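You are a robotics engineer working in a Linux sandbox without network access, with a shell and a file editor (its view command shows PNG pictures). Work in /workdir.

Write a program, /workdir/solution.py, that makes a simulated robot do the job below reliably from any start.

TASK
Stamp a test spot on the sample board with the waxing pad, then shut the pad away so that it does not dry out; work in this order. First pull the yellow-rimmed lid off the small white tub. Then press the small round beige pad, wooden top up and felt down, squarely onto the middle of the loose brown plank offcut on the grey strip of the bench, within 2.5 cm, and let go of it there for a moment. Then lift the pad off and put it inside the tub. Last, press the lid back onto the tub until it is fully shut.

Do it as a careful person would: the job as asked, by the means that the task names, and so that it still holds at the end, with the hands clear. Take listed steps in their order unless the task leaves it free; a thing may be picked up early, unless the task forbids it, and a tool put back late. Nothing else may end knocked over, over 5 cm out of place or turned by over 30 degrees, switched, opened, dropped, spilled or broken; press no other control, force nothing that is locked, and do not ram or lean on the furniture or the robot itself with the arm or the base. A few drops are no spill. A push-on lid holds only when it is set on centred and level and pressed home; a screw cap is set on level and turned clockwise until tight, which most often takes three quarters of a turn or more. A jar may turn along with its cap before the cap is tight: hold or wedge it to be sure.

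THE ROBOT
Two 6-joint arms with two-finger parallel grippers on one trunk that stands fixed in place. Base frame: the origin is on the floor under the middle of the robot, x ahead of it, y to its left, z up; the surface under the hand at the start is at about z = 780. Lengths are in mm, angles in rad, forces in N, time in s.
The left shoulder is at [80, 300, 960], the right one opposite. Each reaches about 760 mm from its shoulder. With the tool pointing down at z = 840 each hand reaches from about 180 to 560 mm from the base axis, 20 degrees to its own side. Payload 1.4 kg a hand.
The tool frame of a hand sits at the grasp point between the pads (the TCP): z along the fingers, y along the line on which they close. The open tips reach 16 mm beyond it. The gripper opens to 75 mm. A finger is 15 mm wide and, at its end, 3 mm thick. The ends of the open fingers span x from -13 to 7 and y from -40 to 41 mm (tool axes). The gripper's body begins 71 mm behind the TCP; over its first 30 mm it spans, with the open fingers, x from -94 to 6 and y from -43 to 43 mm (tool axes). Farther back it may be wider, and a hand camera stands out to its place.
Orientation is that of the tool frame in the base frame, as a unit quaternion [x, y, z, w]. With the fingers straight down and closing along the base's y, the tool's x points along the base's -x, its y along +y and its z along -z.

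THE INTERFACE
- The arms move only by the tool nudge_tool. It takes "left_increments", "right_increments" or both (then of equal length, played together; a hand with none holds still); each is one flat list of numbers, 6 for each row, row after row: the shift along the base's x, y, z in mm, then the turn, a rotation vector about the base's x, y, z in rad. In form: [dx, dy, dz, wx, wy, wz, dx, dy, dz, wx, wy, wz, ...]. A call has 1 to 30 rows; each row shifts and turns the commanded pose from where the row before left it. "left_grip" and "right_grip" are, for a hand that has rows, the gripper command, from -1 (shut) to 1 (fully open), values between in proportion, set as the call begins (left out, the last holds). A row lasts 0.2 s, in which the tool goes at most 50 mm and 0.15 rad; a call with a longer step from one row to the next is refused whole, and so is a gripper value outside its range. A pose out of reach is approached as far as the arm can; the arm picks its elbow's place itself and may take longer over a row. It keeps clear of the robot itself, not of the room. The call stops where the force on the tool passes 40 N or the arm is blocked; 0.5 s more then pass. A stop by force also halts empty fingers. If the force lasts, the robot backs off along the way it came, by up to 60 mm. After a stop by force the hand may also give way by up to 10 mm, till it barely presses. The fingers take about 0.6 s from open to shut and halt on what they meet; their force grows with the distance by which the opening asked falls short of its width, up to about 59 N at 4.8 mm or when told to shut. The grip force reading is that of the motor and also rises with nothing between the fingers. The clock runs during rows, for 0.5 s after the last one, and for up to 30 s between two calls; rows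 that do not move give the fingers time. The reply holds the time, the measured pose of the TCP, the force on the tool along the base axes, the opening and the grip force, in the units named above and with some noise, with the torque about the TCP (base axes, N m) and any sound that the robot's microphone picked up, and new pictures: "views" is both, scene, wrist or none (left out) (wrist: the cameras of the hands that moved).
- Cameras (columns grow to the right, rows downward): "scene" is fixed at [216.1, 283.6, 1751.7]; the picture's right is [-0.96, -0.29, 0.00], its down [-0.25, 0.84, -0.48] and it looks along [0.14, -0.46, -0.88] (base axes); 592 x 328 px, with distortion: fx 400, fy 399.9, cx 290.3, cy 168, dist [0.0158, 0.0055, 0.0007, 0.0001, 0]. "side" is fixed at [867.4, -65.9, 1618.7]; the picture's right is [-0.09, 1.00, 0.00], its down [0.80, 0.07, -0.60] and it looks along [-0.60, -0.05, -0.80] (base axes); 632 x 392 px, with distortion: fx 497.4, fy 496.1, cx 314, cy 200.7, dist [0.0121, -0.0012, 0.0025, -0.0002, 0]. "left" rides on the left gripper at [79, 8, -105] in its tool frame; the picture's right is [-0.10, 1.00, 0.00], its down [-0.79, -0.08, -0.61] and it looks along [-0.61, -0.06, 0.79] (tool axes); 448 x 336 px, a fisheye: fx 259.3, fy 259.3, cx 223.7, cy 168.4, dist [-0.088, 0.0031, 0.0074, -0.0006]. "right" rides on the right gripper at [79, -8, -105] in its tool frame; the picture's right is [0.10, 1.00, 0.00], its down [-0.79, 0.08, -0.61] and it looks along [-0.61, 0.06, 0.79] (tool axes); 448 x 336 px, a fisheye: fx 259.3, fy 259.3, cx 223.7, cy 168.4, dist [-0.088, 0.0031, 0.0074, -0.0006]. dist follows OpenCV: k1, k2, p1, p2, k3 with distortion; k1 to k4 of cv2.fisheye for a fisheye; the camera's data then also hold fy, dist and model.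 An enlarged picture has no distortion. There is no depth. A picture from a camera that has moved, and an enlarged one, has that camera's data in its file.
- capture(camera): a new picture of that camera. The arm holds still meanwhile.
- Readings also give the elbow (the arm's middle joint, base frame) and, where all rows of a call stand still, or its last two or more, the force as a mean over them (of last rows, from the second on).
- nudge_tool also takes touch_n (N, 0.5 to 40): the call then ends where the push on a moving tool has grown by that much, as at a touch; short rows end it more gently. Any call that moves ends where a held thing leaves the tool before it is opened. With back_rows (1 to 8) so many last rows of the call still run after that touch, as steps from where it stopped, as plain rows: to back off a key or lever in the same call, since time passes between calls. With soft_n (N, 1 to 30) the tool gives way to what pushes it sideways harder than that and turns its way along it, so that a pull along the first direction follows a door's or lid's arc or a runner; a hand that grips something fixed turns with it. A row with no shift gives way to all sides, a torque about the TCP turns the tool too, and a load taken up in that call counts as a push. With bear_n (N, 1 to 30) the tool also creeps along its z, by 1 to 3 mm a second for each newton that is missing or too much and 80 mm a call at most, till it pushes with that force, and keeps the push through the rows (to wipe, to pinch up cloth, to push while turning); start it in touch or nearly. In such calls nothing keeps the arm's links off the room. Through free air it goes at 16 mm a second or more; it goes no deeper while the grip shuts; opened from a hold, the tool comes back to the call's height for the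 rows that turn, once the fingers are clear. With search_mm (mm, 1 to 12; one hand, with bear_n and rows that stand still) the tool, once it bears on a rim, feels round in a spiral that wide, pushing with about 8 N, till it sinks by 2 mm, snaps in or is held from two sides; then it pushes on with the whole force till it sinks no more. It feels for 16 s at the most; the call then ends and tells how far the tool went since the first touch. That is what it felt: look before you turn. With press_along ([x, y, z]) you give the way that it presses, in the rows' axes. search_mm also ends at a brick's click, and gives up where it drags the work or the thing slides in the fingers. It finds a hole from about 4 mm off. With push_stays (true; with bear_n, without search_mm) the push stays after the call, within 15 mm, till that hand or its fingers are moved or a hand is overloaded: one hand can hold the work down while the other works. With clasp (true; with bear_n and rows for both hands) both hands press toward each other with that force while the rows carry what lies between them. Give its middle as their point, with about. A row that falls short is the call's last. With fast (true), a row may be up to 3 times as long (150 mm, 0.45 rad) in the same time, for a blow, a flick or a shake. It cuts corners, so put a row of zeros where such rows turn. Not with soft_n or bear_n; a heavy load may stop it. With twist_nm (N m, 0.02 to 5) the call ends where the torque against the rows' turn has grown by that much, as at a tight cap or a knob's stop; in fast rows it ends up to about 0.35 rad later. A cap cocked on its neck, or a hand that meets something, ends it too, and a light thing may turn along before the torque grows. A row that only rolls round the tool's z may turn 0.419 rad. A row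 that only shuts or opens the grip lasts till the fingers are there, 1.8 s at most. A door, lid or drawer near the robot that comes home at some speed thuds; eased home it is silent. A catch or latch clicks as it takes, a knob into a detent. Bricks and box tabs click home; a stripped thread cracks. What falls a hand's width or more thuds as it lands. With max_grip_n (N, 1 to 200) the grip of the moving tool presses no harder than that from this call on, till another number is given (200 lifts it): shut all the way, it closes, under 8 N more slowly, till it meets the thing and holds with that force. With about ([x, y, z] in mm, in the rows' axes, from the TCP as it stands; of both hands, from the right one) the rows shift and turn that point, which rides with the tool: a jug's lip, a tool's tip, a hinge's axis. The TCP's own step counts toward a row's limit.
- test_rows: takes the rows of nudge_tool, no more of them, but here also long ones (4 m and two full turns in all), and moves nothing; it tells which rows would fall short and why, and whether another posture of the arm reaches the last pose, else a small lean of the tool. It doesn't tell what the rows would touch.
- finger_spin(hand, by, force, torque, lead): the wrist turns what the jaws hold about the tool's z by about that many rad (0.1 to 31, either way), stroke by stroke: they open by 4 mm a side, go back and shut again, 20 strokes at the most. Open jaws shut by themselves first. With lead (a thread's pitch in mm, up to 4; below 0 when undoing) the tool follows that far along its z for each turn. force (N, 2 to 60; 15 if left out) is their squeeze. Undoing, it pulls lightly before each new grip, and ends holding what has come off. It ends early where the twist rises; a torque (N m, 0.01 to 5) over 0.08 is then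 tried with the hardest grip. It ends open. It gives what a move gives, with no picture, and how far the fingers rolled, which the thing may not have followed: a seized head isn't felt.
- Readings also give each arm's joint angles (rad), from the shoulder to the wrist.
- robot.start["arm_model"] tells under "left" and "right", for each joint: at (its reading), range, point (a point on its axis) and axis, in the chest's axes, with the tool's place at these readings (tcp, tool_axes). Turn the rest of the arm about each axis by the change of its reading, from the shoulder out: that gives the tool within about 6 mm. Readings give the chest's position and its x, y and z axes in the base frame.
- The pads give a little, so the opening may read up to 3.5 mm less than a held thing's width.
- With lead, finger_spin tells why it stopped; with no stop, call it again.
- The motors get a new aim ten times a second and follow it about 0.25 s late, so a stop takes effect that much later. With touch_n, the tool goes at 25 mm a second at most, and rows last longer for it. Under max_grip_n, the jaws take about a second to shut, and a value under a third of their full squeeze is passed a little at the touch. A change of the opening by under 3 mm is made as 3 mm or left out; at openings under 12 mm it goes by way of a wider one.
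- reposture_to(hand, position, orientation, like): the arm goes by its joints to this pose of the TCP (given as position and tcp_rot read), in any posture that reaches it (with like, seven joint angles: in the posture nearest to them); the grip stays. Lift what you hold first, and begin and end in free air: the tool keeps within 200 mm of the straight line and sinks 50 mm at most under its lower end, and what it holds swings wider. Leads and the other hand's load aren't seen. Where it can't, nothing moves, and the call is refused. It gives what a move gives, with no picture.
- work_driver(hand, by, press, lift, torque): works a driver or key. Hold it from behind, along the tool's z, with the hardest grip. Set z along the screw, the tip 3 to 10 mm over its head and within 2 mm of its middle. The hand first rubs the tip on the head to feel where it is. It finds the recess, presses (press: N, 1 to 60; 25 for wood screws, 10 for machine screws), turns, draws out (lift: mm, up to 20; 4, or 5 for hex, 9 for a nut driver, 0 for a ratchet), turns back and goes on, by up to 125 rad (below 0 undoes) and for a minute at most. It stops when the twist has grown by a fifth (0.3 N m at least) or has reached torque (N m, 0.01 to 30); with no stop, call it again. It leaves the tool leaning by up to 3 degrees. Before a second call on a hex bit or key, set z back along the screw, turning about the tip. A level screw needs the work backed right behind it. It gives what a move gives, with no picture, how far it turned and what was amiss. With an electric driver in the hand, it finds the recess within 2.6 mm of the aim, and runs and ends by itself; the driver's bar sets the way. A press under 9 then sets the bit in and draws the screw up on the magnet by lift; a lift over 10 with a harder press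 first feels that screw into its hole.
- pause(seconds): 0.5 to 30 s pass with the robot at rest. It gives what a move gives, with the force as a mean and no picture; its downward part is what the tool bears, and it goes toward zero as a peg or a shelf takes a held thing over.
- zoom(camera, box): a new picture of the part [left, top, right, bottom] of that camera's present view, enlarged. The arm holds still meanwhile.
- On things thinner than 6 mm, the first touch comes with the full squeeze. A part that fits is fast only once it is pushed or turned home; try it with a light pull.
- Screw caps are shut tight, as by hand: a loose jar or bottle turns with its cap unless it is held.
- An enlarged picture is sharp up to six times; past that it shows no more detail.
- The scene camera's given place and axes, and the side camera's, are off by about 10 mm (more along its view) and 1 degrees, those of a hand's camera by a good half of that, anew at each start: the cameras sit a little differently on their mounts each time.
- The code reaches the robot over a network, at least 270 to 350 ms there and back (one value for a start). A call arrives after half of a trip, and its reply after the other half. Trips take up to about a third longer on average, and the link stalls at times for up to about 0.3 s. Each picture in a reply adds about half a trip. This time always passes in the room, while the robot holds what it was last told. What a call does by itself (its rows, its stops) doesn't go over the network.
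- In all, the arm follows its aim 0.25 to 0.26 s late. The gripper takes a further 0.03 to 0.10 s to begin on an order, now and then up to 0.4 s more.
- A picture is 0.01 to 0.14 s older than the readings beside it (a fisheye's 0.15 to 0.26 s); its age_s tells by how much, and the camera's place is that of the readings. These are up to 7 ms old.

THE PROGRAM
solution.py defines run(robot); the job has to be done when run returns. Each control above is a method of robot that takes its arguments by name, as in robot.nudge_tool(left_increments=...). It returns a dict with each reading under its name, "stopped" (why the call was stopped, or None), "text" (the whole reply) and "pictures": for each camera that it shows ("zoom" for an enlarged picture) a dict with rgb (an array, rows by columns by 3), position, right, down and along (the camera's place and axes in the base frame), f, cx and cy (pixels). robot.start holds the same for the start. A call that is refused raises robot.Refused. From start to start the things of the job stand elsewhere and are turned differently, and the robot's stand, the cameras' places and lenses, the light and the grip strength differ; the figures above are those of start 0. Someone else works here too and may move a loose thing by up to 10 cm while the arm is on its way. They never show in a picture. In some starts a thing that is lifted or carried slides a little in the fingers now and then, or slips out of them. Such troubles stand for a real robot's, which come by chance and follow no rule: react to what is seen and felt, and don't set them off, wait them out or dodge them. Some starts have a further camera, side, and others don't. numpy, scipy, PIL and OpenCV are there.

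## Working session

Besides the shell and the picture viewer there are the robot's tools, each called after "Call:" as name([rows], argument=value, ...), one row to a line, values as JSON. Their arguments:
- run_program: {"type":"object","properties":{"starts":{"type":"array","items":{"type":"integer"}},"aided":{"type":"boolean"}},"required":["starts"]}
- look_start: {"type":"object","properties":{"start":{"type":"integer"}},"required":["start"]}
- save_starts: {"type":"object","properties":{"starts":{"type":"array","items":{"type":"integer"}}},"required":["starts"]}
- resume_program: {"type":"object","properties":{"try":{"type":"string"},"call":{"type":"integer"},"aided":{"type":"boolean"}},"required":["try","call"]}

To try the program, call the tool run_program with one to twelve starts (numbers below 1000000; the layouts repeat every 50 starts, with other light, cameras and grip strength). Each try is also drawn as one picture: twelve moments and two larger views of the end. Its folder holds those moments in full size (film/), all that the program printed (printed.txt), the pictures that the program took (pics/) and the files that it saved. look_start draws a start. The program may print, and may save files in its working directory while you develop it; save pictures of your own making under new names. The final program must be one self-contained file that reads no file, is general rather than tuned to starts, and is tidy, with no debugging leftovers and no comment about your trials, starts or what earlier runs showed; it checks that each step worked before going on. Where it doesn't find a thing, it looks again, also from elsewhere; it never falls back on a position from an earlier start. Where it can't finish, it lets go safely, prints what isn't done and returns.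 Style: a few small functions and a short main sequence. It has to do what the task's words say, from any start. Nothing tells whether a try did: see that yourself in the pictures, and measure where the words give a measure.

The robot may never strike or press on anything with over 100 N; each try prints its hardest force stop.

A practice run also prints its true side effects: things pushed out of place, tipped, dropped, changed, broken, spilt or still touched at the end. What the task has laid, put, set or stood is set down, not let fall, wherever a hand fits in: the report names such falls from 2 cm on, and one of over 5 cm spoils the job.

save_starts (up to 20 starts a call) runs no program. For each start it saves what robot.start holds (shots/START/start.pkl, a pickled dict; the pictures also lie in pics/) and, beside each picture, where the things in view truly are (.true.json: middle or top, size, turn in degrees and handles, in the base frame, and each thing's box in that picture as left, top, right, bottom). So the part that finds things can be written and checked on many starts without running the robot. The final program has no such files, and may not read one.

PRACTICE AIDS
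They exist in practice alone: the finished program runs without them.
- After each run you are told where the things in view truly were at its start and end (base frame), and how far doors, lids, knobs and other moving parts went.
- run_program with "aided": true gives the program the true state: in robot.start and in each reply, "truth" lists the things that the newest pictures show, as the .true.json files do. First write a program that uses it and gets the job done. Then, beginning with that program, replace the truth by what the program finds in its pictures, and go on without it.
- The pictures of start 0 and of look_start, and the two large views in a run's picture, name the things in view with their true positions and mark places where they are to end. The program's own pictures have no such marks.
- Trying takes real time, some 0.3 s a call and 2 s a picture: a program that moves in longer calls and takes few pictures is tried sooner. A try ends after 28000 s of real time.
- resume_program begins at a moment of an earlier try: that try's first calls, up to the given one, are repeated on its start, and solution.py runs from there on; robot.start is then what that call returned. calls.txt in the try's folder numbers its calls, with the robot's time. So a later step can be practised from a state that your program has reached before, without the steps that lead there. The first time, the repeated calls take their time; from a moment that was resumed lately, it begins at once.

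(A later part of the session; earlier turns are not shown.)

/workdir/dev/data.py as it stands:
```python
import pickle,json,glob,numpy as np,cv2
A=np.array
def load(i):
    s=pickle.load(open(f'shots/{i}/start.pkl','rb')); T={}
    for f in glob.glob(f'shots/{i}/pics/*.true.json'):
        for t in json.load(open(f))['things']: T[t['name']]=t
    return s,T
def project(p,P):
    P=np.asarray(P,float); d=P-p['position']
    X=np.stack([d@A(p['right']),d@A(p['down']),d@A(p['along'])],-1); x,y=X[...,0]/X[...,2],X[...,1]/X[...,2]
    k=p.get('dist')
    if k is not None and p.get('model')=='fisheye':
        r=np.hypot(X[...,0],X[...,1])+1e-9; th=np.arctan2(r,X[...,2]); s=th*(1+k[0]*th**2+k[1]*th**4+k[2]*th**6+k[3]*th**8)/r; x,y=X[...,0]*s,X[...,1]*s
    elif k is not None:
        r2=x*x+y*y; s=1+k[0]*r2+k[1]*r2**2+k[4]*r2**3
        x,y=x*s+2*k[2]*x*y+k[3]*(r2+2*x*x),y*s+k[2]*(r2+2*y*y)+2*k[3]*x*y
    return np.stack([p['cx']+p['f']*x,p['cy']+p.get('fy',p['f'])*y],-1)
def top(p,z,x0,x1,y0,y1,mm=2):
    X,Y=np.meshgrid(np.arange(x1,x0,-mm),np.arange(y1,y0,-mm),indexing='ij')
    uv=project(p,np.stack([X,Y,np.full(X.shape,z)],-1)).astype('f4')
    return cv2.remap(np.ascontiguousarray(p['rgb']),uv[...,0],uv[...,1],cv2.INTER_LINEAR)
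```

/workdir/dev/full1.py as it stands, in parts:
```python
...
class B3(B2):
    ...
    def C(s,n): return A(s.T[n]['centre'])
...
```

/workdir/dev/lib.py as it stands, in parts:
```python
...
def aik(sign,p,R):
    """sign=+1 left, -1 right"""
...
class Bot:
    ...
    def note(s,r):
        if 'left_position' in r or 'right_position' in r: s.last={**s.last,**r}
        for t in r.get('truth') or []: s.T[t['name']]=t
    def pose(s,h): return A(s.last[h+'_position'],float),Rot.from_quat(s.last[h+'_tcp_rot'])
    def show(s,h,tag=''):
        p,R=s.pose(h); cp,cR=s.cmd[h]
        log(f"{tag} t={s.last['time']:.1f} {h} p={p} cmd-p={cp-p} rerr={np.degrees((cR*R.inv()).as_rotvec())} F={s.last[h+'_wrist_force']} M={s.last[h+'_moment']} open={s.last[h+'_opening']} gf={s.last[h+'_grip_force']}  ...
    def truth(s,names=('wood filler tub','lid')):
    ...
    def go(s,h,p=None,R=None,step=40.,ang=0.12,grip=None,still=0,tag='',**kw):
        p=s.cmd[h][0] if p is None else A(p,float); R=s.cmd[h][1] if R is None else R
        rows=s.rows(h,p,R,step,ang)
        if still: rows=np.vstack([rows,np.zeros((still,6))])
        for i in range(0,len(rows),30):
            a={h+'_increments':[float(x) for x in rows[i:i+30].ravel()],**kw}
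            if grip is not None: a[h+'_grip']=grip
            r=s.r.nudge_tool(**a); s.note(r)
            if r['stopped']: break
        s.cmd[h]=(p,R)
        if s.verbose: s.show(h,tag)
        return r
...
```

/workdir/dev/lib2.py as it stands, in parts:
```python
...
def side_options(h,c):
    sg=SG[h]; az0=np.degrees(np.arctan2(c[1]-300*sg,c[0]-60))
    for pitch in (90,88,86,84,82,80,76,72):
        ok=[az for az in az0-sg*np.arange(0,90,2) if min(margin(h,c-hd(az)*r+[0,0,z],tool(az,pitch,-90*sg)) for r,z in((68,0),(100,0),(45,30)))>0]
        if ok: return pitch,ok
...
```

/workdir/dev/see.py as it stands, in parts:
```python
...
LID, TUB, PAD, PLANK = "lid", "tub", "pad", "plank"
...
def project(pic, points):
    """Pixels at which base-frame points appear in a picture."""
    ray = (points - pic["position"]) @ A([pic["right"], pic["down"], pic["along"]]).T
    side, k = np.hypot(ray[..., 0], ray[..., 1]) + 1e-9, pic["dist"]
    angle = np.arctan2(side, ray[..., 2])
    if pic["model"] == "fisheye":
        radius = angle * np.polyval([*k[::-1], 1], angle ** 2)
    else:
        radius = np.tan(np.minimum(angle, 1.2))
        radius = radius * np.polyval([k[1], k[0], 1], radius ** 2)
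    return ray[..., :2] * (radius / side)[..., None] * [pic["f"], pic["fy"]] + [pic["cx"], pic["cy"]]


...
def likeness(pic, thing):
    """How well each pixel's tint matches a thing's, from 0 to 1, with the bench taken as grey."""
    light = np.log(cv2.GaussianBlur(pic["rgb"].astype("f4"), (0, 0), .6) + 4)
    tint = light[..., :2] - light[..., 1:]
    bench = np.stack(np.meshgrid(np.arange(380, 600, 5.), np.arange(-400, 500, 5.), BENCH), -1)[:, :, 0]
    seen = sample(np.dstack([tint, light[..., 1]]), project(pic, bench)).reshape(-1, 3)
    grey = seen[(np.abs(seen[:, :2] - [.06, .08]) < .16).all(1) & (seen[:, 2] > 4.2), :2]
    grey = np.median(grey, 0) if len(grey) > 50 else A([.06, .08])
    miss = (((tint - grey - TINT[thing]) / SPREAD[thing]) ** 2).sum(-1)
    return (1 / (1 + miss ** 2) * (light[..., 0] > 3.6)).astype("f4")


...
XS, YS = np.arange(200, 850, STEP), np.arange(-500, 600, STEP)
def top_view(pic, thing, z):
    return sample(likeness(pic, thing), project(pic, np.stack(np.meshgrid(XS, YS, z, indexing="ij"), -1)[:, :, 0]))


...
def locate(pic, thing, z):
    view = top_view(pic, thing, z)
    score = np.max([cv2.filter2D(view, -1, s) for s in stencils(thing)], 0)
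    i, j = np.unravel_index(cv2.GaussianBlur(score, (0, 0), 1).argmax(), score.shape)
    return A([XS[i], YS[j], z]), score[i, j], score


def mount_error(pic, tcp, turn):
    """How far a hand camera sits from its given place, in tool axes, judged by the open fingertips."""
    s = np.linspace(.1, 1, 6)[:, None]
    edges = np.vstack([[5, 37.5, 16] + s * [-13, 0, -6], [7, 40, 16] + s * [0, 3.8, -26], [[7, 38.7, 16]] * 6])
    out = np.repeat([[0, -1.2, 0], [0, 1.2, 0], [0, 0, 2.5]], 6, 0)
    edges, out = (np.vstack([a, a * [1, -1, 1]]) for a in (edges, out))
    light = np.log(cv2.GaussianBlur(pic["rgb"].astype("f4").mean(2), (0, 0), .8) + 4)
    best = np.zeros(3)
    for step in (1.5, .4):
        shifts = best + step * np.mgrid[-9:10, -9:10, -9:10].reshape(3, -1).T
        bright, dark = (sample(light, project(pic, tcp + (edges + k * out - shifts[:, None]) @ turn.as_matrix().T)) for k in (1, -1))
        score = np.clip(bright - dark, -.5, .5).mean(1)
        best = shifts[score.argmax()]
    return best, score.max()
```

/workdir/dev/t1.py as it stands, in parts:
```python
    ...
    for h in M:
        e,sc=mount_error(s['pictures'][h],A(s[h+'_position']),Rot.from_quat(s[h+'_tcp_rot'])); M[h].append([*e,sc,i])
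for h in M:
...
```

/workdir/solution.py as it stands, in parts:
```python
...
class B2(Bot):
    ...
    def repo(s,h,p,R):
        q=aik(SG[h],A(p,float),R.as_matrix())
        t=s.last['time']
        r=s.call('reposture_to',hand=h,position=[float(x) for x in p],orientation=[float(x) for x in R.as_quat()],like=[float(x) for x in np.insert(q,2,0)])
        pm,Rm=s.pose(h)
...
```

View /workdir/viz/m.png

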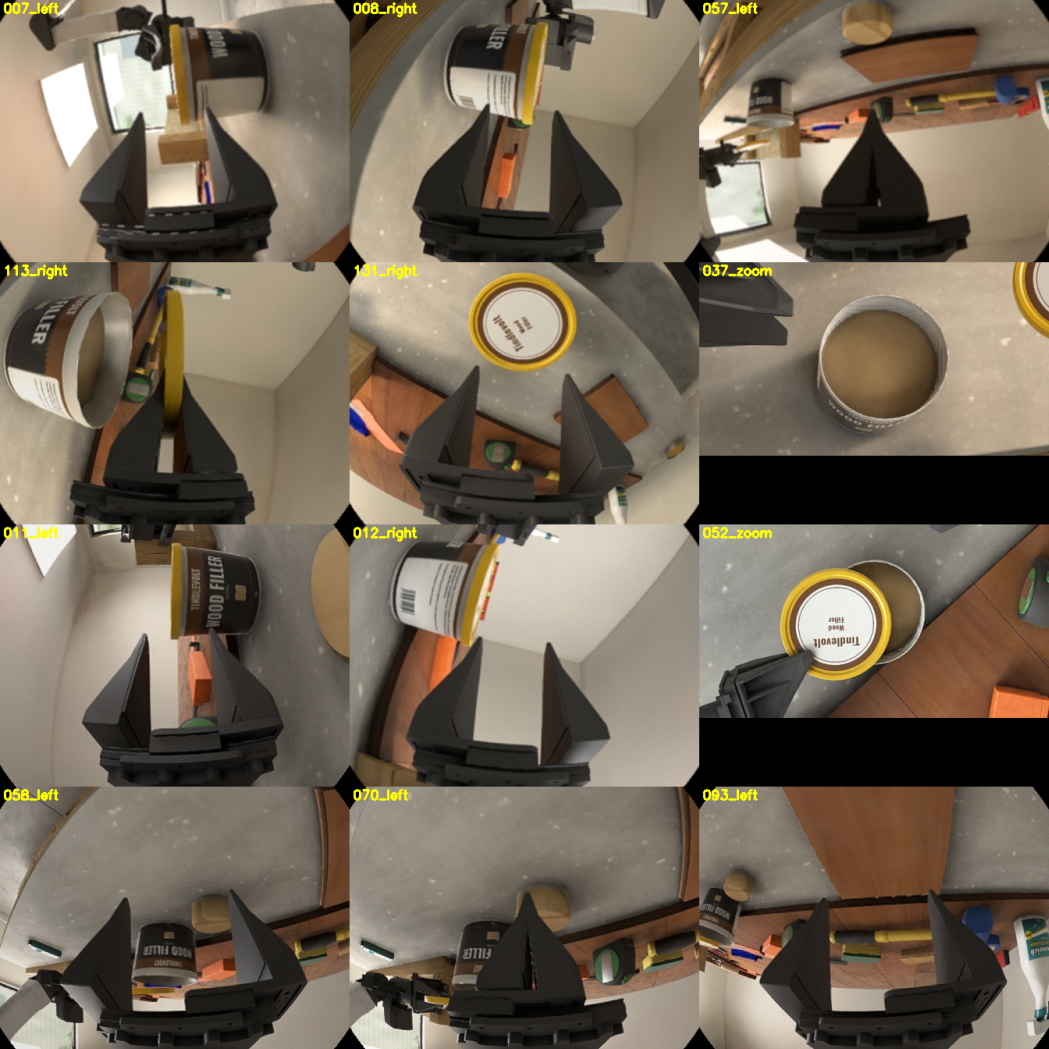

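```bash
cd /workdir && sed -n 30,75p runs/020_start28/log.txt | grep -v 'stops so far' | cut -c1-170 | head -14; cat > dev/t2.py <<'E'
import sys; sys.path.insert(0,'dev')
exec(open('dev/lib.py').read()); exec(open('dev/lib2.py').read())
from data import load
for i in range(30):
    s,T=load(i); C=lambda n:A(T[n]['centre']) if n in T else A([0,0,0.])
    c=C('lid'); off=C('tape measure')[:2]-[665,-50]
    pr,okr=side_options('right',c); pl,okl=side_options('left',c)
    print(i,'chest',A(s['chest position']).round(),'off',off,'tub',c[:2],'R',pr,round(okr[0]),round(okr[-1]),'L',pl,round(okl[0]),round(okl[-1]),'pad',C('felt wax pad')[:2],'plank',C('plank offcut')[:2],'d pad-tub',round(np.linalg.norm((c-C('felt wax pad'))[:2])),'plank-tub',round(np.linalg.norm((c-C('plank offcut'))[:2])))
print({k:(v['centre'],v['size']) for k,v in load(0)[1].items()})
E
python3 dev/t2.py
```

```text
pop 11  l: p=[626. -96. 899.] F=[ 4. -2. -4.] o=8.4 r: p=[ 627. -224.  906.] F=[-2. -0. -2.] o=8.1 | tub [ 651. -150.  825.] 0 lid [ 7.  1. 27.] 6
lifted  l: p=[626. -96. 899.] F=[ 4. -2. -4.] o=8.4 r: p=[ 627. -224.  906.] F=[-2. -0. -2.] o=8.1 | tub [ 651. -150.  825.] 0 lid [ 7.  1. 27.] 6
deep  l: p=[624. -97. 902.] F=[ 3. -1. -3.] o=8.4 r: p=[ 638. -208.  908.] F=[-4.  1.  4.] o=8.4 | tub [ 651. -150.  825.] 0 lid [ 4.  0. 31.] 7
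left off  l: p=[ 609.  -39. 1000.] F=[ 2. -1. -3.] o=74.5 r: p=[ 638. -207.  907.] F=[-4. -0.  3.] o=8.1 | tub [ 651. -150.  825.] 0 lid [ 5.  0. 31.] 6
aside  l: p=[ 609.  -39. 1000.] F=[ 4. -1. -1.] o=74.5 r: p=[ 621. -259.  897.] F=[-2. 24. -0.] o=8.1 | tub [ 651. -150.  825.] 0 lid [-18. -35.  20.] 8
pitch 26
   MOVED felt wax pad [39. -4.  0.] t 62.6 hands [491.9 -14.  870.2] [ 620.2 -259.   897.6]
   MOVED felt wax pad [55. -5.  0.] t 63.6 hands [490.6 -13.4 867.5] [ 620.1 -259.   897.7]
at pad p [554.5 -22.8 843.9] F [-1.6, 0.4, 1.1] o 74.5 pad [608.0, -39.0, 796.0] tilt 0 pad-tcp [ 53.5 -16.2 -47.9]
shut p [554.9 -21.8 844.1] F [-0.8, -0.3, 1.0] o 0.0 pad [608.0, -39.0, 796.0] tilt 0 pad-tcp [ 53.1 -17.2 -48.1]
lifted p [548.4 -17.7 838.6] F [4.0, -1.9, -2.6] o 0.0 pad [608.0, -39.0, 796.0] tilt 0 pad-tcp [ 59.6 -21.3 -42.6]
over plank p [590.  198.3 908.9] F [11.8, -2.6, 0.7] o 0.0 pad [608.0, -39.0, 796.0] tilt 0 pad-tcp [  18.  -237.3 -112.9]
0 chest [ -0.  -0. 960.] off [0. 0.] tub [ 458. -253.] R 84 45 47 L 90 -66 -100 pad [331.  47.] plank [488.  38.] d pad-tub 326 plank-tub 293
1 chest [  0.  -0. 960.] off [ 0. 50.] tub [ 371. -121.] R 82 64 66 L 90 -102 -104 pad [329. 160.] plank [481. 168.] d pad-tub 284 plank-tub 309
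2 chest [  0.  -0. 960.] off [100.   0.] tub [ 573. -143.] R 90 63 67 L 90 -55 -87 pad [429.   5.] plank [522. 198.] d pad-tub 206 plank-tub 345
3 chest [  0.  -0. 960.] off [100.   0.] tub [ 585. -181.] R 90 59 63 L 90 -42 -80 pad [552. -36.] plank [602. 159.] d pad-tub 149 plank-tub 340
4 chest [  0.  -0. 960.] off [50.  0.] tub [ 462. -101.] R 86 66 70 L 90 -85 -97 pad [381.  68.] plank [551. 175.] d pad-tub 187 plank-tub 290
5 chest [ -0.   0. 960.] off [50. 50.] tub [435.   6.] R 88 83 85 L 88 -82 -84 pad [390. 201.] plank [545. 250.] d pad-tub 200 plank-tub 268
6 chest [  0.  -0. 960.] off [-665.   50.] tub [564. -32.] R 90 68 80 L 90 -65 -87 pad [422. -32.] plank [553. 158.] d pad-tub 142 plank-tub 190
7 chest [  0.  -0. 960.] off [50.  0.] tub [ 508. -201.] R 86 52 58 L 90 -64 -96 pad [387. 147.] plank [540. 163.] d pad-tub 368 plank-tub 365
8 chest [  0.  -0. 960.] off [50.  0.] tub [ 463. -140.] R 86 64 64 L 90 -82 -102 pad [404.  70.] plank [510. 216.] d pad-tub 218 plank-tub 359
9 chest [ -0.  -0. 960.] off [ 50. 100.] tub [581. -95.] R 90 63 73 L 90 -57 -89 pad [402.  87.] plank [509. 254.] d pad-tub 255 plank-tub 356
10 chest [ -0.   0. 960.] off [0. 0.] tub [ 424. -217.] R 82 47 53 L 90 -81 -109 pad [341.  82.] plank [483.  93.] d pad-tub 310 plank-tub 316
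11 chest [ -0.   0. 960.] off [ 0. 50.] tub [472. -95.] R 86 66 72 L 90 -84 -96 pad [413.  32.] plank [444. 251.] d pad-tub 140 plank-tub 347
12 chest [  0.  -0. 960.] off [50.  0.] tub [ 438. -183.] R 84 55 57 L 90 -82 -106 pad [397.  61.] plank [553. 135.] d pad-tub 247 plank-tub 338
13 chest [  0.  -0. 960.] off [ 50. 100.] tub [ 455. -161.] R 84 57 61 L 90 -81 -103 pad [484. 125.] plank [555. 291.] d pad-tub 287 plank-tub 463
14 chest [  0.   0. 960.] off [50. 50.] tub [ 542. -232.] R 88 52 54 L 90 -48 -84 pad [433. -26.] plank [538. 165.] d pad-tub 233 plank-tub 397
15 chest [  0.   0. 960.] off [-665.   50.] tub [ 550. -174.] R 88 56 62 L 90 -56 -90 pad [438. 111.] plank [592. 136.] d pad-tub 306 plank-tub 313
16 chest [ -0.   0. 960.] off [100. 100.] tub [489. -76.] R 88 72 74 L 90 -81 -93 pad [460.  66.] plank [586. 322.] d pad-tub 145 plank-tub 410
17 chest [  0.   0. 960.] off [ 50. 100.] tub [ 403. -104.] R 84 68 70 L 90 -98 -100 pad [395. 171.] plank [533. 277.] d pad-tub 275 plank-tub 403
18 chest [ -0.  -0. 960.] off [ 50. 100.] tub [495.  -6.] R 90 82 84 L 90 -81 -85 pad [474. 133.] plank [480. 311.] d pad-tub 141 plank-tub 317
19 chest [ -0.   0. 960.] off [  0. 100.] tub [416. -69.] R 86 75 75 L 88 -88 -94 pad [340. 242.] plank [486. 167.] d pad-tub 320 plank-tub 246
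20 chest [ -0.   0. 960.] off [50. 50.] tub [432. -98.] R 86 71 71 L 90 -91 -97 pad [380.  48.] plank [522. 273.] d pad-tub 155 plank-tub 382
21 chest [ -0.   0. 960.] off [-665.   50.] tub [ 581. -200.] R 90 59 61 L 90 -44 -78 pad [436. 216.] plank [591.  65.] d pad-tub 441 plank-tub 265
22 chest [  0.  -0. 960.] off [-665.   50.] tub [ 449. -106.] R 86 69 69 L 90 -88 -98 pad [540.  23.] plank [594. 202.] d pad-tub 158 plank-tub 340
23 chest [ -0.  -0. 960.] off [ 50. 100.] tub [ 421. -110.] R 84 66 70 L 90 -93 -99 pad [390. 154.] plank [535. 220.] d pad-tub 266 plank-tub 349
24 chest [ -0.   0. 960.] off [ 0. 50.] tub [ 428. -228.] R 82 45 51 L 90 -79 -109 pad [369. 144.] plank [516. 127.] d pad-tub 377 plank-tub 366
25 chest [ -0.  -0. 960.] off [ 50. 100.] tub [ 531. -106.] R 88 64 70 L 90 -69 -95 pad [383. 245.] plank [521. 136.] d pad-tub 381 plank-tub 242
26 chest [  0.   0. 960.] off [ 0. 50.] tub [ 483. -200.] R 86 55 55 L 90 -70 -102 pad [335. -42.] plank [453. 218.] d pad-tub 216 plank-tub 419
27 chest [  0.   0. 960.] off [50.  0.] tub [588. -98.] R 90 61 73 L 90 -55 -87 pad [511.  24.] plank [508. 207.] d pad-tub 144 plank-tub 315
28 chest [ -0.  -0. 960.] off [-665.   50.] tub [ 654. -159.] R 90 45 67 L 90 -38 -64 pad [514. -30.] plank [587. 199.] d pad-tub 190 plank-tub 364
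29 chest [  0.   0. 960.] off [ 0. 50.] tub [382. -95.] R 84 70 70 L 88 -93 -99 pad [339. 117.] plank [482. 115.] d pad-tub 216 plank-tub 233Traceback (most recent call last):
  File "/workdir/dev/t2.py", line 9, in <module>
    print({k:(v['centre'],v['size']) for k,v in load(0)[1].items()})
                          ~^^^^^^^^
KeyError: 'size'
```

```bash
cd /workdir && cat > dev/t3.py <<'E'
import sys,os; sys.path.insert(0,'dev')
from data import load
from see import *
np.set_printoptions(precision=2,suppress=True,linewidth=200)
ids=sorted(int(d) for d in os.listdir('shots')); out=[]
for i in ids:
    s,T=load(i); p=s['pictures']['scene']
    ref=[(n,x) for n,x in(('tape measure',665),('rubber mallet',690),('moisture meter',445)) if n in T]
    ox=T[ref[0][0]]['centre'][0]-ref[0][1]
    v=top_view(p,PLANK,798)
    prof=(v>.3).mean(1)
    step=np.convolve(prof,np.repeat([1,-1],16)/16,'same')
    k=step.argmax(); far=np.abs(XS-XS[k])>45
    c,sc,m=locate(p,LID,870); e=c[0]-T['lid']['centre'][0]
    out.append([i,XS[k]-ox-e,step[k],step[far].max()])
o=A(out); print(o.mean(0),o.std(0),o.min(0),o.max(0)); print(o[np.argsort(o[:,2]-o[:,3])[:6]])
print(load(0)[1]['lid'],load(0)[1]['felt wax pad'])
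E
python3 dev/t3.py
```

```text
[ 48.79 607.84   0.66   0.22] [33.44  3.7   0.1   0.08] [  0.   599.5    0.37   0.07] [109.   616.5    0.85   0.45]
[[ 17.   608.     0.37   0.17]
 [ 64.   609.5    0.62   0.43]
 [ 69.   606.     0.57   0.34]
 [ 73.   608.5    0.7    0.45]
 [ 24.   613.     0.51   0.24]
 [ 58.   605.5    0.54   0.26]]
{'name': 'lid', 'centre': [458.0, -253.0, 868.0], 'size': [118.0, 118.0, 10.0], 'yaw': 24.0, 'tilt': 0, 'foot_top_z': [863.0, 873.0]} {'name': 'felt wax pad', 'centre': [331.0, 47.0, 796.0], 'size': [56.0, 56.0, 32.0], 'yaw': -165.0, 'tilt': 0, 'foot_top_z': [780.0, 812.0], 'box': [-37, 24, 28, 109]}
```

```bash
cd /workdir && cat > dev/prog.py <<'E'
"""Open the tub, stamp the plank with the waxing pad, put the pad in the tub and shut it.

Both hands pinch the lid's rim to pull it off. The right hand then keeps the lid while the left one
handles the pad. The scene camera finds things; a hand's own camera guides each grip.
Lengths are in mm and angles in degrees.
"""
import cv2
import numpy as np
from scipy.optimize import least_squares
from scipy.spatial.transform import Rotation as Rot

A = np.array
norm = np.linalg.norm
UP = A([0, 0, 1.])
LEFT, RIGHT = "left", "right"
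SIDE = {LEFT: 1, RIGHT: -1}
OPEN = 75
BENCH = 780
LID, TUB, PAD, PLANK = "lid", "open tub", "pad", "plank"
SIZE = {LID: (59, 10), TUB: (50, 15), PAD: (28, 32)}  # radius, height
PLANK_SIZE = (155, 215, 15)
LEVEL = {LID: BENCH + 88, TUB: BENCH + 81, PAD: BENCH + 16, PLANK: BENCH + 15}
TINT = {LID: (.14, .80), TUB: (.14, .33), PAD: (.16, .31), PLANK: (.38, .37)}  # log R/G and G/B against grey
SPREAD = {LID: (.14, .28), TUB: (.08, .12), PAD: (.08, .13), PLANK: (.12, .16)}
SURE = {LID: .25, TUB: .5, PAD: .55, PLANK: .55}
CELL = 2.5
XS, YS = np.arange(200, 850, CELL), np.arange(-500, 600, CELL)


class Trouble(Exception):
    """A step did not go as it should."""


def check(fine, complaint):
    if not fine:
        raise Trouble(complaint)


# ---------------------------------------------------------------- arm geometry

def heading(azimuth):
    return A([np.cos(np.radians(azimuth)), np.sin(np.radians(azimuth)), 0])


def tool(azimuth, pitch, roll=0):
    """Orientation of a hand whose fingers point down at pitch 0 and level, along the azimuth, at pitch 90."""
    return Rot.from_euler("ZYZ", [azimuth, 180 - pitch, roll], degrees=True)


def from_shoulder(hand, point):
    return point - A([60, 300 * SIDE[hand], 960])


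def bearing(hand, point):
    x, y, _ = from_shoulder(hand, point)
    return np.degrees(np.arctan2(y, x))


def joints(hand, point, turn):
    """The six joint angles (rad) for a pose, elbow up; a pose out of reach gives a straight elbow."""
    x, y, z = turn.as_matrix().T
    wrist = from_shoulder(hand, point - 166.5 * z - 43.9 * x)
    swing = np.arctan2(wrist[1], wrist[0])
    ahead = heading(np.degrees(swing))
    dip = (np.arctan2(z @ ahead, z[2]) + np.pi / 4) % (2 * np.pi) - np.pi / 4
    out, up = wrist @ ahead - 20 - 73.9 * np.sin(dip), wrist[2] - 73.9 * np.cos(dip)
    upper, lower = 264, 252.2
    bend = np.arccos(min(1, (out ** 2 + up ** 2 - upper ** 2 - lower ** 2) / (2 * upper * lower)))
    lift = np.arctan2(out, up) - np.arctan2(lower * np.sin(bend), upper + lower * np.cos(bend))
    across = ahead * np.cos(dip) - UP * np.sin(dip)
    yaw, roll = np.arcsin(z @ np.cross(UP, ahead)), np.arctan2(across @ y, across @ x)
    side = SIDE[hand]
    return A([-side * swing, lift, bend + .24, dip - lift - bend - .24, np.pi / 2 + side * yaw, side * roll])


def slack(hand, point, turn):
    """How far (rad) the tightest joint is from the end of its comfortable range."""
    q = joints(hand, point, turn)
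    return min((q - [-2.48, -1.44, .64, -1.33, .155, -1.96]).min(), ([2.92, 1.96, 2.85, 1.33, 2.98, 1.96] - q).min())


def push(hand, point, turn, force):
    """The change of command that makes the soft joints press with this force and no torque."""
    steps = [joints(hand, point + 1000 * d[:3], Rot.from_rotvec(d[3:]) * turn) for d in np.eye(6) * 1e-4]
    jacobian = np.linalg.inv((A(steps) - joints(hand, point, turn)).T / 1e-4)
    return jacobian / [80, 80, 80, 10, 10, 10] @ jacobian[:3].T @ force * [1000, 1000, 1000, 1, 1, 1]


def steepest(hand, points, least):
    """The smallest pitch at which a hand reaches all the points."""
    return max(range(least, 76, 2), key=lambda pitch: min(0, *(slack(hand, p, tool(bearing(hand, p), pitch)) for p in points)))


def rim_turn(hand, lid, limit, wish):
    """A nearly level orientation for pinching the lid's rim: heading close to wish, gripper short of x = limit."""
    side, options = SIDE[hand], []
    for pitch in range(90, 74, -2):
        for azimuth in bearing(hand, lid) - side * np.arange(0, 90, 2):
            turn, way = tool(azimuth, pitch, -90 * side), heading(azimuth)
            if lid[0] - 139 * way[0] + 94 * abs(way[1]) < limit and \
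                    all(slack(hand, lid - way * back + UP * rise, turn) > 0 for back, rise in ((68, 0), (100, 0), (45, 30))):
                options.append((abs(azimuth - wish), azimuth, turn))
        if options:
            return min(options, key=lambda option: option[0])[1:]
    raise Trouble(f"the {hand} hand cannot reach the lid's rim")


def between(start, end):
    """The shift and rotation vector that lead from one pose to another."""
    return np.r_[end[0] - start[0], (end[1] * start[1].inv()).as_rotvec()]


def moved(pose, step):
    return pose[0] + step[:3], Rot.from_rotvec(step[3:]) * pose[1]


# ---------------------------------------------------------------- seeing

def project(pic, points):
    """Pixels at which base-frame points appear in a picture."""
    ray = (points - pic["position"]) @ A([pic["right"], pic["down"], pic["along"]]).T
    aside, k = np.hypot(ray[..., 0], ray[..., 1]) + 1e-9, pic["dist"]
    angle = np.arctan2(aside, ray[..., 2])
    if pic["model"] == "fisheye":
        radius = np.minimum(angle, 1.5)
        radius = radius * np.polyval([*k[::-1], 1], radius ** 2)
    else:
        radius = np.tan(np.minimum(angle, 1.2))
        radius = radius * np.polyval([k[1], k[0], 1], radius ** 2)
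    return ray[..., :2] * (radius / aside)[..., None] * [pic["f"], pic["fy"]] + [pic["cx"], pic["cy"]]


def sample(image, pic, points):
    pixels = project(pic, points).astype("f4")
    return cv2.remap(image, pixels[..., 0], pixels[..., 1], cv2.INTER_LINEAR)


def plane(xs, ys, z):
    return np.stack(np.meshgrid(xs, ys, z, indexing="ij"), -1)[:, :, 0]


def likeness(pic, thing):
    """How well each pixel's tint matches a thing's, from 0 to 1, with the bench taken as grey."""
    light = np.log(cv2.GaussianBlur(pic["rgb"].astype("f4"), (0, 0), .6) + 4)
    tint = light[..., :2] - light[..., 1:]
    bench = sample(np.dstack([tint, light[..., 1]]), pic, plane(np.arange(380, 600, 5), np.arange(-400, 500, 5), BENCH))
    grey = bench[(np.abs(bench[..., :2] - [.06, .08]) < .16).all(-1) & (bench[..., 2] > 4.2), :2]
    grey = np.median(grey, 0) if len(grey) > 50 else A([.06, .08])
    miss = (((tint - grey - TINT[thing]) / SPREAD[thing]) ** 2).sum(-1)
    return (1 / (1 + miss ** 2) * (light[..., 0] > 3.6)).astype("f4")


def top_view(pic, thing, z):
    return sample(likeness(pic, thing), pic, plane(XS, YS, z))


def stencils(thing):
    """Filters that answer 1 where a thing's outline is lined with its tint inside and not outside."""
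    x, y = np.mgrid[-64:65, -64:65] * CELL
    if thing == PLANK:
        ways = [heading(azimuth) for azimuth in range(0, 180, 4)]
        depths = [np.minimum(PLANK_SIZE[0] / 2 - abs(x * c + y * s), PLANK_SIZE[1] / 2 - abs(y * c - x * s)) for c, s, _ in ways]
    else:
        depths = [SIZE[thing][0] + .5 - np.hypot(x, y)]
    for depth in depths:
        inside, outside = (depth > 0) & (depth < (8 if thing == LID else 20)), (depth < 0) & (depth > -14)
        yield (inside / inside.sum() - outside / outside.sum()).astype("f4")


def locate(pic, thing, z, allowed=True):
    """A thing's middle at height z and how well it fits there, among the allowed cells of the top view."""
    view = top_view(pic, thing, z)
    fit = np.max([cv2.filter2D(view, -1, stencil) for stencil in stencils(thing)], 0) * allowed
    i, j = np.unravel_index(fit.argmax(), fit.shape)
    weight = np.maximum(fit - .85 * fit[i, j], 0) * (np.hypot(XS[:, None] - XS[i], YS - YS[j]) < 12) + 1e-12
    return A([weight.sum(1) @ XS, weight.sum(0) @ YS, z * weight.sum()]) / weight.sum(), fit[i, j]


def strip_edge(pic):
    """The x at which the brown floorboards begin beyond the grey strip."""
    brown = (top_view(pic, PLANK, LEVEL[PLANK]) > .3).mean(1)
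    return XS[np.convolve(brown, np.repeat([1, -1], 16), "same").argmax()] - 8


def fit_disc(pic, thing, guess):
    """The middle of the lid or the pad, from its outline in a hand camera's picture; None if it isn't there."""
    radius, height = SIZE[thing]
    ring = A([heading(azimuth) for azimuth in range(0, 360, 6)])
    rims = np.vstack([ring * radius + UP * height / 2, ring * radius - UP * height / 2])
    ways = ring[:, :2].T
    mask = cv2.morphologyEx((likeness(pic, thing) > .3).astype("u1"), cv2.MORPH_OPEN, np.ones((2, 2)))
    _, labels, stats, _ = cv2.connectedComponentsWithStats(mask)
    fits = []
    for label in np.flatnonzero(stats[:, cv2.CC_STAT_AREA] > 250)[1:]:
        reach = (np.argwhere(labels == label)[:, ::-1] @ ways).max(0)

        def misfit(x):
            outline = project(pic, guess + x[:3] + Rot.from_rotvec([x[3], x[4], 0]).apply(rims))
            return np.r_[(outline @ ways).max(0) - reach, x * [.02, .02, .05, 15, 15]]

        fit = least_squares(misfit, np.zeros(5), loss="soft_l1", x_scale=[1, 1, 1, .01, .01], max_nfev=40)
        if np.percentile(abs(fit.fun[:-5]), 70) < 3 and abs(fit.x[2]) < 35 and norm(fit.x[:2]) < 130:
            fits.append((fit.cost, guess + fit.x[:3]))
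    return min(fits, key=lambda fit: fit[0])[1] if fits else None


def mount_error(pic, point, turn):
    """How far a hand camera sits from its given place, in tool axes, judged by the open fingertips."""
    along = np.linspace(.1, 1, 6)[:, None]
    edges = np.vstack([[5, 37.5, 16] + along * [-13, 0, -6], [7, 40, 16] + along * [0, 3.8, -26], [[7, 38.7, 16]] * 6])
    out = np.repeat([[0, -1.2, 0], [0, 1.2, 0], [0, 0, 2.5]], 6, 0)
    edges, out = (np.vstack([one, one * [1, -1, 1]]) for one in (edges, out))
    light = np.log(cv2.GaussianBlur(pic["rgb"].astype("f4").mean(2), (0, 0), .8) + 4)
    best = np.zeros(3)
    for step in (1.5, .4):
        shifts = best + step * np.mgrid[-9:10, -9:10, -9:10].reshape(3, -1).T
        bright, dark = (sample(light, pic, point + (edges + k * out - shifts[:, None]) @ turn.as_matrix().T) for k in (1, -1))
        best = shifts[np.clip(bright - dark, -.5, .5).mean(1).argmax()]
    return best


# ---------------------------------------------------------------- the robot

class Rig:
    """The robot, its newest readings and commands, and what is known of the bench."""

    def __init__(self, robot):
        self.robot, self.now = robot, dict(robot.start)
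        self.told = {hand: self.pose(hand) for hand in SIDE}
        self.mount = {hand: mount_error(self.now["pictures"][hand], *self.pose(hand)) for hand in SIDE}
        self.edge = strip_edge(self.now["pictures"]["scene"])
        self.sealed = True
        self.tub = self.seat = None

    def pose(self, hand):
        return A(self.now[hand + "_position"], float), Rot.from_quat(self.now[hand + "_tcp_rot"])

    def opening(self, hand):
        return self.now[hand + "_opening"]

    def call(self, name, **args):
        reply = getattr(self.robot, name)(**args)
        self.now.update(reply)
        heard = " ".join(line for line in reply["text"].splitlines() if line.startswith("heard"))
        self.sealed = "snap" in heard or self.sealed and "pop" not in heard
        return reply

    def shift(self, steps, stride=25, width=None, rest=0):
        """Change each hand's command by its step (a shift, or a shift and a turn); gives the reason for a stop."""
        steps = {hand: np.r_[step, 0, 0, 0][:6] for hand, step in steps.items()}
        count = min(30 - rest, max(int(max(norm(step[:3]) / stride, norm(step[3:]) / .1)) + 1 for step in steps.values()))
        args = {hand + "_increments": (step / count).tolist() * count + [0.] * 6 * rest for hand, step in steps.items()}
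        if width is not None:
            args.update({hand + "_grip": 2 * width / OPEN - 1 for hand in steps})
        stopped = self.call("nudge_tool", **args)["stopped"]
        self.told.update({hand: self.pose(hand) if stopped else moved(self.told[hand], step) for hand, step in steps.items()})
        return stopped

    def go(self, goals, stride=25, tries=1):
        """Move hands to poses; the commands keep a limited lead to make up for sag and friction."""
        for _ in range(tries):
            leads = {hand: between(self.pose(hand), self.told[hand]) for hand in goals}
            aims = {hand: moved(goals[hand], lead * min(1, 22 / (norm(lead[:3]) + 1e-9))) for hand, lead in leads.items()}
            check(not self.shift({hand: between(self.told[hand], aims[hand]) for hand in goals}, stride), "a move was stopped")
            if all(norm(self.pose(hand)[0] - goals[hand][0]) < 2.5 for hand in goals):
                break

    def travel(self, hand, point, turn):
        """Take a hand through free air by its joints."""
        like = np.insert(joints(hand, point, turn), 2, 0)
        stopped = self.call("reposture_to", hand=hand, position=point.tolist(), orientation=turn.as_quat().tolist(),
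                            like=like.tolist())["stopped"]
        self.told[hand] = self.pose(hand) if stopped else (point, turn)
        check(not stopped, "a move was stopped")

    def grip(self, width, *hands):
        self.shift({hand: np.zeros(3) for hand in hands}, width=width, rest=3)

    def rise(self, hand, z=BENCH + 220):
        point = self.pose(hand)[0]
        if point[2] < z - 20:
            self.shift({hand: UP * (z - point[2])}, stride=40)

    def park(self, hand):
        self.rise(hand)
        point = A([300., 500 * SIDE[hand], BENCH + 220])
        self.travel(hand, point, tool(bearing(hand, point), 20))

    def picture(self, camera):
        pic = self.call("capture", camera=camera)["pictures"][camera]
        if camera in SIDE:
            pic["position"] = pic["position"] + self.pose(camera)[1].apply(self.mount[camera])
        return pic

    def sight(self, hand, thing, guess):
        """Where a hand's own camera sees a thing, in terms of that hand's readings."""
        middle = fit_disc(self.picture(hand), thing, guess)
        check(middle is not None, f"the {hand} hand does not see the {thing} where it was")
        return middle

    def spot(self, thing, z=None):
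        """Where the scene camera sees a thing on the strip, or None."""
        allowed = (XS[:, None] < self.edge + 20) & (YS > -400)
        if thing == PAD and self.tub is not None:
            allowed &= np.hypot(XS[:, None] - self.tub[0], YS - self.tub[1] + 20) > 60
        middle, fit = locate(self.picture("scene"), thing, z or LEVEL[thing], allowed)
        return middle if fit > SURE[thing] else None

    def find(self, thing, z=None):
        middle = self.spot(thing, z)
        check(middle is not None, f"the {thing} is not to be seen")
        return middle


# ---------------------------------------------------------------- the lid

def holds_lid(rig):
    return 3 < rig.opening(RIGHT) < 14


def pinch_rim(rig):
    """Pinch the lid's rim from both sides with level fingers; gives each hand's heading."""
    for hand in SIDE:
        rig.park(hand)
    rig.grip(45, LEFT, RIGHT)
    lid = rig.tub = rig.find(LID)
    right, right_turn = rim_turn(RIGHT, lid, rig.edge - 50, 90)
    left, left_turn = rim_turn(LEFT, lid, rig.edge, right - 140)
    ways, turns = {LEFT: heading(left), RIGHT: heading(right)}, {LEFT: left_turn, RIGHT: right_turn}
    seen = {LEFT: lid, RIGHT: lid}

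    def poses(back, rise=2):
        return {hand: (seen[hand] - ways[hand] * back + UP * rise, turns[hand]) for hand in SIDE}

    for hand, pose in poses(110, 80).items():
        rig.travel(hand, *pose)
    for back in (100, 84, 72):
        for hand in SIDE:
            last, seen[hand] = seen[hand], rig.sight(hand, LID, seen[hand])
            check(norm(seen[hand] - last) < (50 if back == 100 else 18), "the tub has moved")
        rig.go(poses(back), stride=25 if back == 100 else 6, tries=2)
    rig.shift({hand: ways[hand] * 6 for hand in SIDE}, stride=3)
    rig.grip(0, LEFT, RIGHT)
    check(all(3 < rig.opening(hand) < 14 for hand in SIDE), "the fingers missed the lid's rim")
    rig.shift({hand: ways[hand] * -5 for hand in SIDE}, stride=3)
    return ways


def pull_lid(rig):
    """Pull the lid off with both hands and hold it beside the tub in the right one."""
    ways = pinch_rim(rig)
    rig.seat = rig.pose(RIGHT)
    for _ in range(25):
        risen = rig.pose(RIGHT)[0][2] - rig.seat[0][2]
        if risen > 32:
            break
        check(not rig.shift({hand: UP * (4 if rig.sealed else 10) for hand in SIDE}, stride=4), "the lid left the fingers")
    check(not rig.sealed, "the lid did not come off")
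    point, turn = rig.pose(RIGHT)
    rig.grip(24, RIGHT)
    rig.go({RIGHT: (point + ways[RIGHT] * 20, turn)}, stride=6, tries=2)
    rig.grip(0, RIGHT)
    check(holds_lid(rig), "the right hand did not get the lid")
    rig.grip(OPEN, LEFT)
    rig.shift({LEFT: ways[LEFT] * -35})
    rig.park(LEFT)
    aside = rig.tub + 155 * heading(bearing(RIGHT, rig.tub) - 102)
    aside[0] = min(aside[0], rig.edge - 115)
    aside[1] = rig.tub[1] - np.sqrt(155 ** 2 - (aside[0] - rig.tub[0]) ** 2)
    azimuth, turn = rim_turn(RIGHT, aside, rig.edge - 50, 90)
    rig.go({RIGHT: (np.r_[(aside - 45 * heading(azimuth))[:2], rig.seat[0][2] + 42], turn)}, stride=15)
    rig.tub = rig.find(TUB)
    check(holds_lid(rig), "the lid left the fingers")


def lay_lid(rig):
    """Lay the lid a little beyond the tub's middle and draw the fingers out, so that it slides into its seat."""
    rig.tub = tub = rig.find(TUB)
    azimuth, turn = rim_turn(RIGHT, tub, rig.edge - 50, 90)
    way = heading(azimuth)
    droop = 40 * (.07 - turn.apply(UP)[2])
    point = rig.pose(RIGHT)[0]
    lid = rig.find(LID, LEVEL[LID] + point[2] - rig.seat[0][2] - droop)
    point = point + tub - lid + 45 * (rig.pose(RIGHT)[1].apply(UP) - turn.apply(UP))
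    for rise in (36, 24, 14, 14):
        point[2] = rig.seat[0][2] + rise + droop
        rig.go({RIGHT: (point, turn)}, stride=12, tries=2)
        point = rig.pose(RIGHT)[0]
        miss = (tub + 8 * way - rig.find(LID, LEVEL[LID] + point[2] - rig.seat[0][2] - droop)) * [1, 1, 0]
        if rise == 14 and norm(miss) < 3:
            break
        point = point + miss
    check(norm(miss) < 8 and holds_lid(rig), "the lid is not over the tub")
    rig.grip(20, RIGHT)
    rig.shift({RIGHT: -60 * way - 5 * UP}, stride=4)
    rig.shift({RIGHT: -20 * way + 90 * UP}, width=60)


def press_lid(rig):
    """Press the middle of the lid with the fingertips, harder and harder, until it snaps home."""
    lid = rig.find(LID)
    turn = tool(bearing(RIGHT, lid), steepest(RIGHT, [lid, lid + 70 * UP], 0))
    tips = 5 * UP - turn.apply([7, 0, 16])
    rig.travel(RIGHT, lid + tips + 70 * UP - 30 * turn.apply(UP), turn)
    lid = rig.sight(RIGHT, LID, lid)
    rig.go({RIGHT: (lid + tips + 12 * UP, turn)}, tries=3)
    rig.shift({RIGHT: -12 * UP}, stride=4)
    above, step = moved(rig.told[RIGHT], np.r_[60 * UP, 0, 0, 0]), push(RIGHT, lid + tips, turn, -3 * UP)
    for _ in range(12):
        if rig.shift({RIGHT: step}, stride=6, rest=1) or rig.sealed:
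            break
    rig.shift({RIGHT: between(rig.told[RIGHT], above)}, stride=15)
    rig.park(RIGHT)
    check(rig.sealed, "the lid did not snap home")


# ---------------------------------------------------------------- the pad

def holds_pad(rig):
    return 48 < rig.opening(LEFT) < 61


def pad_pose(point, pitch):
    return point, tool(bearing(LEFT, point), pitch)


def pick_pad(rig, pad, least, rise):
    """Grip the pad across its side; gives the pitch and the offset from the scene camera's places to the hand's."""
    pitch = steepest(LEFT, [pad, pad + 60 * UP], least)
    _, turn = pad_pose(pad, pitch)
    axis, seen = turn.apply(UP), pad
    rig.grip(OPEN, LEFT)
    rig.travel(LEFT, pad - 60 * axis + 90 * UP, turn)
    for back in (75, 45, 20, 0):
        last, seen = seen, rig.sight(LEFT, PAD, seen)
        check(norm(seen - last) < (55 if back == 75 else 18), "the pad has moved")
        rig.go({LEFT: (seen + rise * UP - back * axis, turn)}, tries=1 if back else 3)
    rig.grip(0, LEFT)
    check(holds_pad(rig), "the fingers missed the pad")
    return pitch, rig.pose(LEFT)[0] - pad


def stamp(rig):
    """Press the pad onto the middle of the plank and let go of it there."""
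    rig.park(LEFT)
    plank, pad = rig.find(PLANK), rig.find(PAD)
    pitch, offset = pick_pad(rig, pad, steepest(LEFT, [plank, plank + 70 * UP], 14), 7)
    rig.shift({LEFT: 50 * UP})
    point, turn = pad_pose(plank + offset + 16 * UP, pitch)
    rig.go({LEFT: (point + 35 * UP, turn)}, stride=35)
    rig.go({LEFT: (point + 12 * UP, turn)}, tries=3)
    check(holds_pad(rig), "the pad left the fingers")
    rig.shift({LEFT: -12 * UP}, stride=4)
    step = push(LEFT, point, turn, -8 * UP)
    rig.shift({LEFT: step}, stride=6, rest=3)
    rig.shift({LEFT: -step}, stride=8)
    rig.grip(OPEN, LEFT)
    rig.shift({LEFT: -50 * turn.apply(UP) + 20 * UP}, stride=15)
    rig.park(LEFT)
    miss = rig.find(PAD, LEVEL[PAD] + PLANK_SIZE[2]) - rig.find(PLANK)
    check(norm(miss[:2]) < 18, "the pad is off the plank's middle")


def stow_pad(rig):
    """Lower the pad into the tub as far as the fingers go, and let go."""
    rig.tub = tub = rig.find(TUB)
    pad = rig.find(PAD, LEVEL[PAD] + PLANK_SIZE[2])
    way = heading(bearing(LEFT, tub))
    tub = tub + way * np.interp(from_shoulder(LEFT, tub) @ way, [600, 750], [8, -8])
    pitch = steepest(LEFT, [tub - 10 * way, tub - 10 * way + 45 * UP], 22)
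    _, offset = pick_pad(rig, pad, min(pitch, 50), 9)
    rig.shift({LEFT: 110 * UP})
    point, turn = pad_pose(tub + offset, pitch)
    rig.go({LEFT: (point + 55 * UP - 15 * way, turn)}, stride=35)
    rig.go({LEFT: (point + 35 * UP, turn)}, tries=3)
    check(holds_pad(rig), "the pad left the fingers")
    rig.go({LEFT: (point + 5 * UP, turn)}, stride=8)
    rig.shift({LEFT: UP * (.55 * pitch - 65)}, stride=5, rest=1)
    rig.grip(67, LEFT)
    rig.shift({LEFT: 80 * UP - 15 * way}, stride=15)
    rig.park(LEFT)
    rig.tub = rig.find(TUB)
    check(rig.spot(PAD) is None, "the pad is not in the tub")


# ---------------------------------------------------------------- the job

def shut_tub(rig):
    if not holds_lid(rig):
        pull_lid(rig)
    lay_lid(rig)
    press_lid(rig)


def recover(rig):
    """Draw the empty hands back into free air."""
    for hand in SIDE:
        if hand == RIGHT and holds_lid(rig) and not rig.sealed:
            continue
        rig.grip(OPEN, hand)
        rig.shift({hand: -35 * rig.pose(hand)[1].apply(UP)}, stride=15)
        rig.rise(hand)


def run(robot):
    rig = Rig(robot)
    for step in (pull_lid, stamp, stow_pad, shut_tub):
        for _ in range(3):
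            try:
                step(rig)
                break
            except (Trouble, robot.Refused) as trouble:
                print(f"{step.__name__}: {trouble}")
                recover(rig)
        else:
            print("Not done:", step.__name__)
            return
    print("Done.")
E
cat > dev/trace.py <<'E'


# ======== dev tracer
import pickle, sys, traceback
np.set_printoptions(precision=1, suppress=True, linewidth=200)
_L = open('log.txt', 'w'); _T = {}; _S = []; _st = {'t': 0}
_N = {LID: 'lid', TUB: 'wood filler tub', PAD: 'felt wax pad', PLANK: 'plank offcut'}
def log(*a): print(f"{_st['t']:6.1f}", *a, file=_L, flush=True)
def _C(k): return A(_T[_N[k]]['centre']) if _N[k] in _T else A([0., 0, 0])
def _where():
    f = sys._getframe(2); o = []
    while f:
        if f.f_code.co_name in ('pinch_rim', 'pull_lid', 'lay_lid', 'press_lid', 'pick_pad', 'stamp', 'stow_pad', 'recover', 'shut_tub', 'lift_lid', 'scoop_lid'): o.append(f'{f.f_code.co_name}:{f.f_lineno}')
        f = f.f_back
    return o[0] if o else '-'
def _v(x): return '(' + ' '.join(f'{a:.0f}' for a in x) + ')'
def _tl(k): return _T.get(_N[k], {}).get('tilt', 0)
_call = Rig.call
def call(s, name, **a):
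    r = _call(s, name, **a); _st['t'] = s.now['time']; _st['n'] = _st.get('n', 0) + 1
    for t in r.get('truth') or []: _T[t['name']] = t
    x = [l[:130] for l in r['text'].split('\n') if l and not l.startswith(('left_', 'right_', 'chest', 'time', 'right joints', 'left joints', 'stops so far', 'taken'))]
    if name != 'capture':
        hs = [h for h in SIDE if h + '_increments' in a or a.get('hand') == h]
        log(_st['n'], _where(), name[:3], *[f"{h[0]}{_v(s.pose(h)[0])} F{_v(s.now[h + '_wrist_force'])} o{s.opening(h):.0f}" for h in hs],
            *([f"| tub{_v(_C(TUB))}{_tl(TUB)} lid{_v(_C(LID) - _C(TUB) - [0, 0, 43])}{_tl(LID)} pad{_v(_C(PAD))}{_tl(PAD)} pl{_v(_C(PLANK)[:2])}"] if _T else []), *(['!!', x] if x else []))
    return r
Rig.call = call
def _wrap(name):
    f = globals()[name]
    def g(pic, thing, *a, **k):
        r = f(pic, thing, *a, **k); m = r[0] if name == 'locate' else r
        _S.append(dict(f=name, pic=pic, thing=thing, args=a, res=r, T=dict(_T), at=_where(), n=_st.get('n')))
        log('   see', _where(), name, thing, None if m is None else _v(m), f'fit {r[1]:.2f}' if name == 'locate' else 'step ' + ('' if m is None else _v(m - a[0])), 'err ' + _v(m - _C(thing)) if _T and m is not None else '')
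        return r
    globals()[name] = g
_wrap('locate'); _wrap('fit_disc')
_check = check
def check(fine, why):
    if not fine: log('TROUBLE', _where(), why)
    _check(fine, why)
_run = run
def run(robot):
    for t in robot.start.get('truth') or []: _T[t['name']] = t
    try: _run(robot)
    finally: pickle.dump(_S, open('shots.pkl', 'wb'))
E
cat > dev/build.sh <<'E'
#!/bin/bash
cd /workdir; cat dev/prog.py dev/trace.py > solution.py
E
chmod +x dev/build.sh; dev/build.sh
cat > dev/t4.py <<'E'
import sys,pickle; sys.path.insert(0,'dev')
import prog; from prog import *
exec(open('dev/lib.py').read().split('class Kin')[1].join(['class Kin','']).split('class Bot')[0])
np.set_printoptions(precision=2,suppress=True,linewidth=200)
rng=np.random.default_rng(0); w=0
for i in range(300):
    h=[LEFT,RIGHT][i%2]; p=A([rng.uniform(350,600),rng.uniform(-200,200),rng.uniform(800,1000)]); R=tool(bearing(h,p)+rng.uniform(-50,50),rng.uniform(0,90),rng.uniform(-90,90))
    q=aik(SIDE[h],p,R.as_matrix())
    if q is not None: w=max(w,abs(q-joints(h,p,R)).max())
print('ik diff',w)
for r in('018_start1','020_start28'):
    for s in pickle.load(open(f'runs/{r}/shots.pkl','rb')):
        for c,p in s['r']['pictures'].items():
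            if c in SIDE:
                th,n=(LID,'lid') if s['tag'] in('prepinch','prepress') else (PAD,'felt wax pad')
                g=A(s['T'][n]['centre']); m=fit_disc(p,th,g); print(r,s['tag'],c,None if m is None else m-g)
E
python3 dev/t4.py
```

```text
ik diff 4.6629367034256575e-15
018_start1 prepinch left [  3.49 -14.69  -2.36]
018_start1 prepinch right None
018_start1 prepad left [ 14.57  -6.86 -11.72]
018_start1 padheld left [ 16.49  -8.06 -19.39]
018_start1 stamped left None
018_start1 lidover right None
018_start1 prepress right [-4.72 -2.55 -4.77]
020_start28 prepinch left [ 14.88 -26.32  -2.74]
020_start28 prepinch right [  7.49  50.15 -16.1 ]
020_start28 prepad left [ 34.48 -28.79  -9.38]
020_start28 padheld left [ 27.45 -18.96 -13.07]
020_start28 stamped left None
020_start28 lidover right None
020_start28 prepress right [-8.74 -5.02 -2.65]
```

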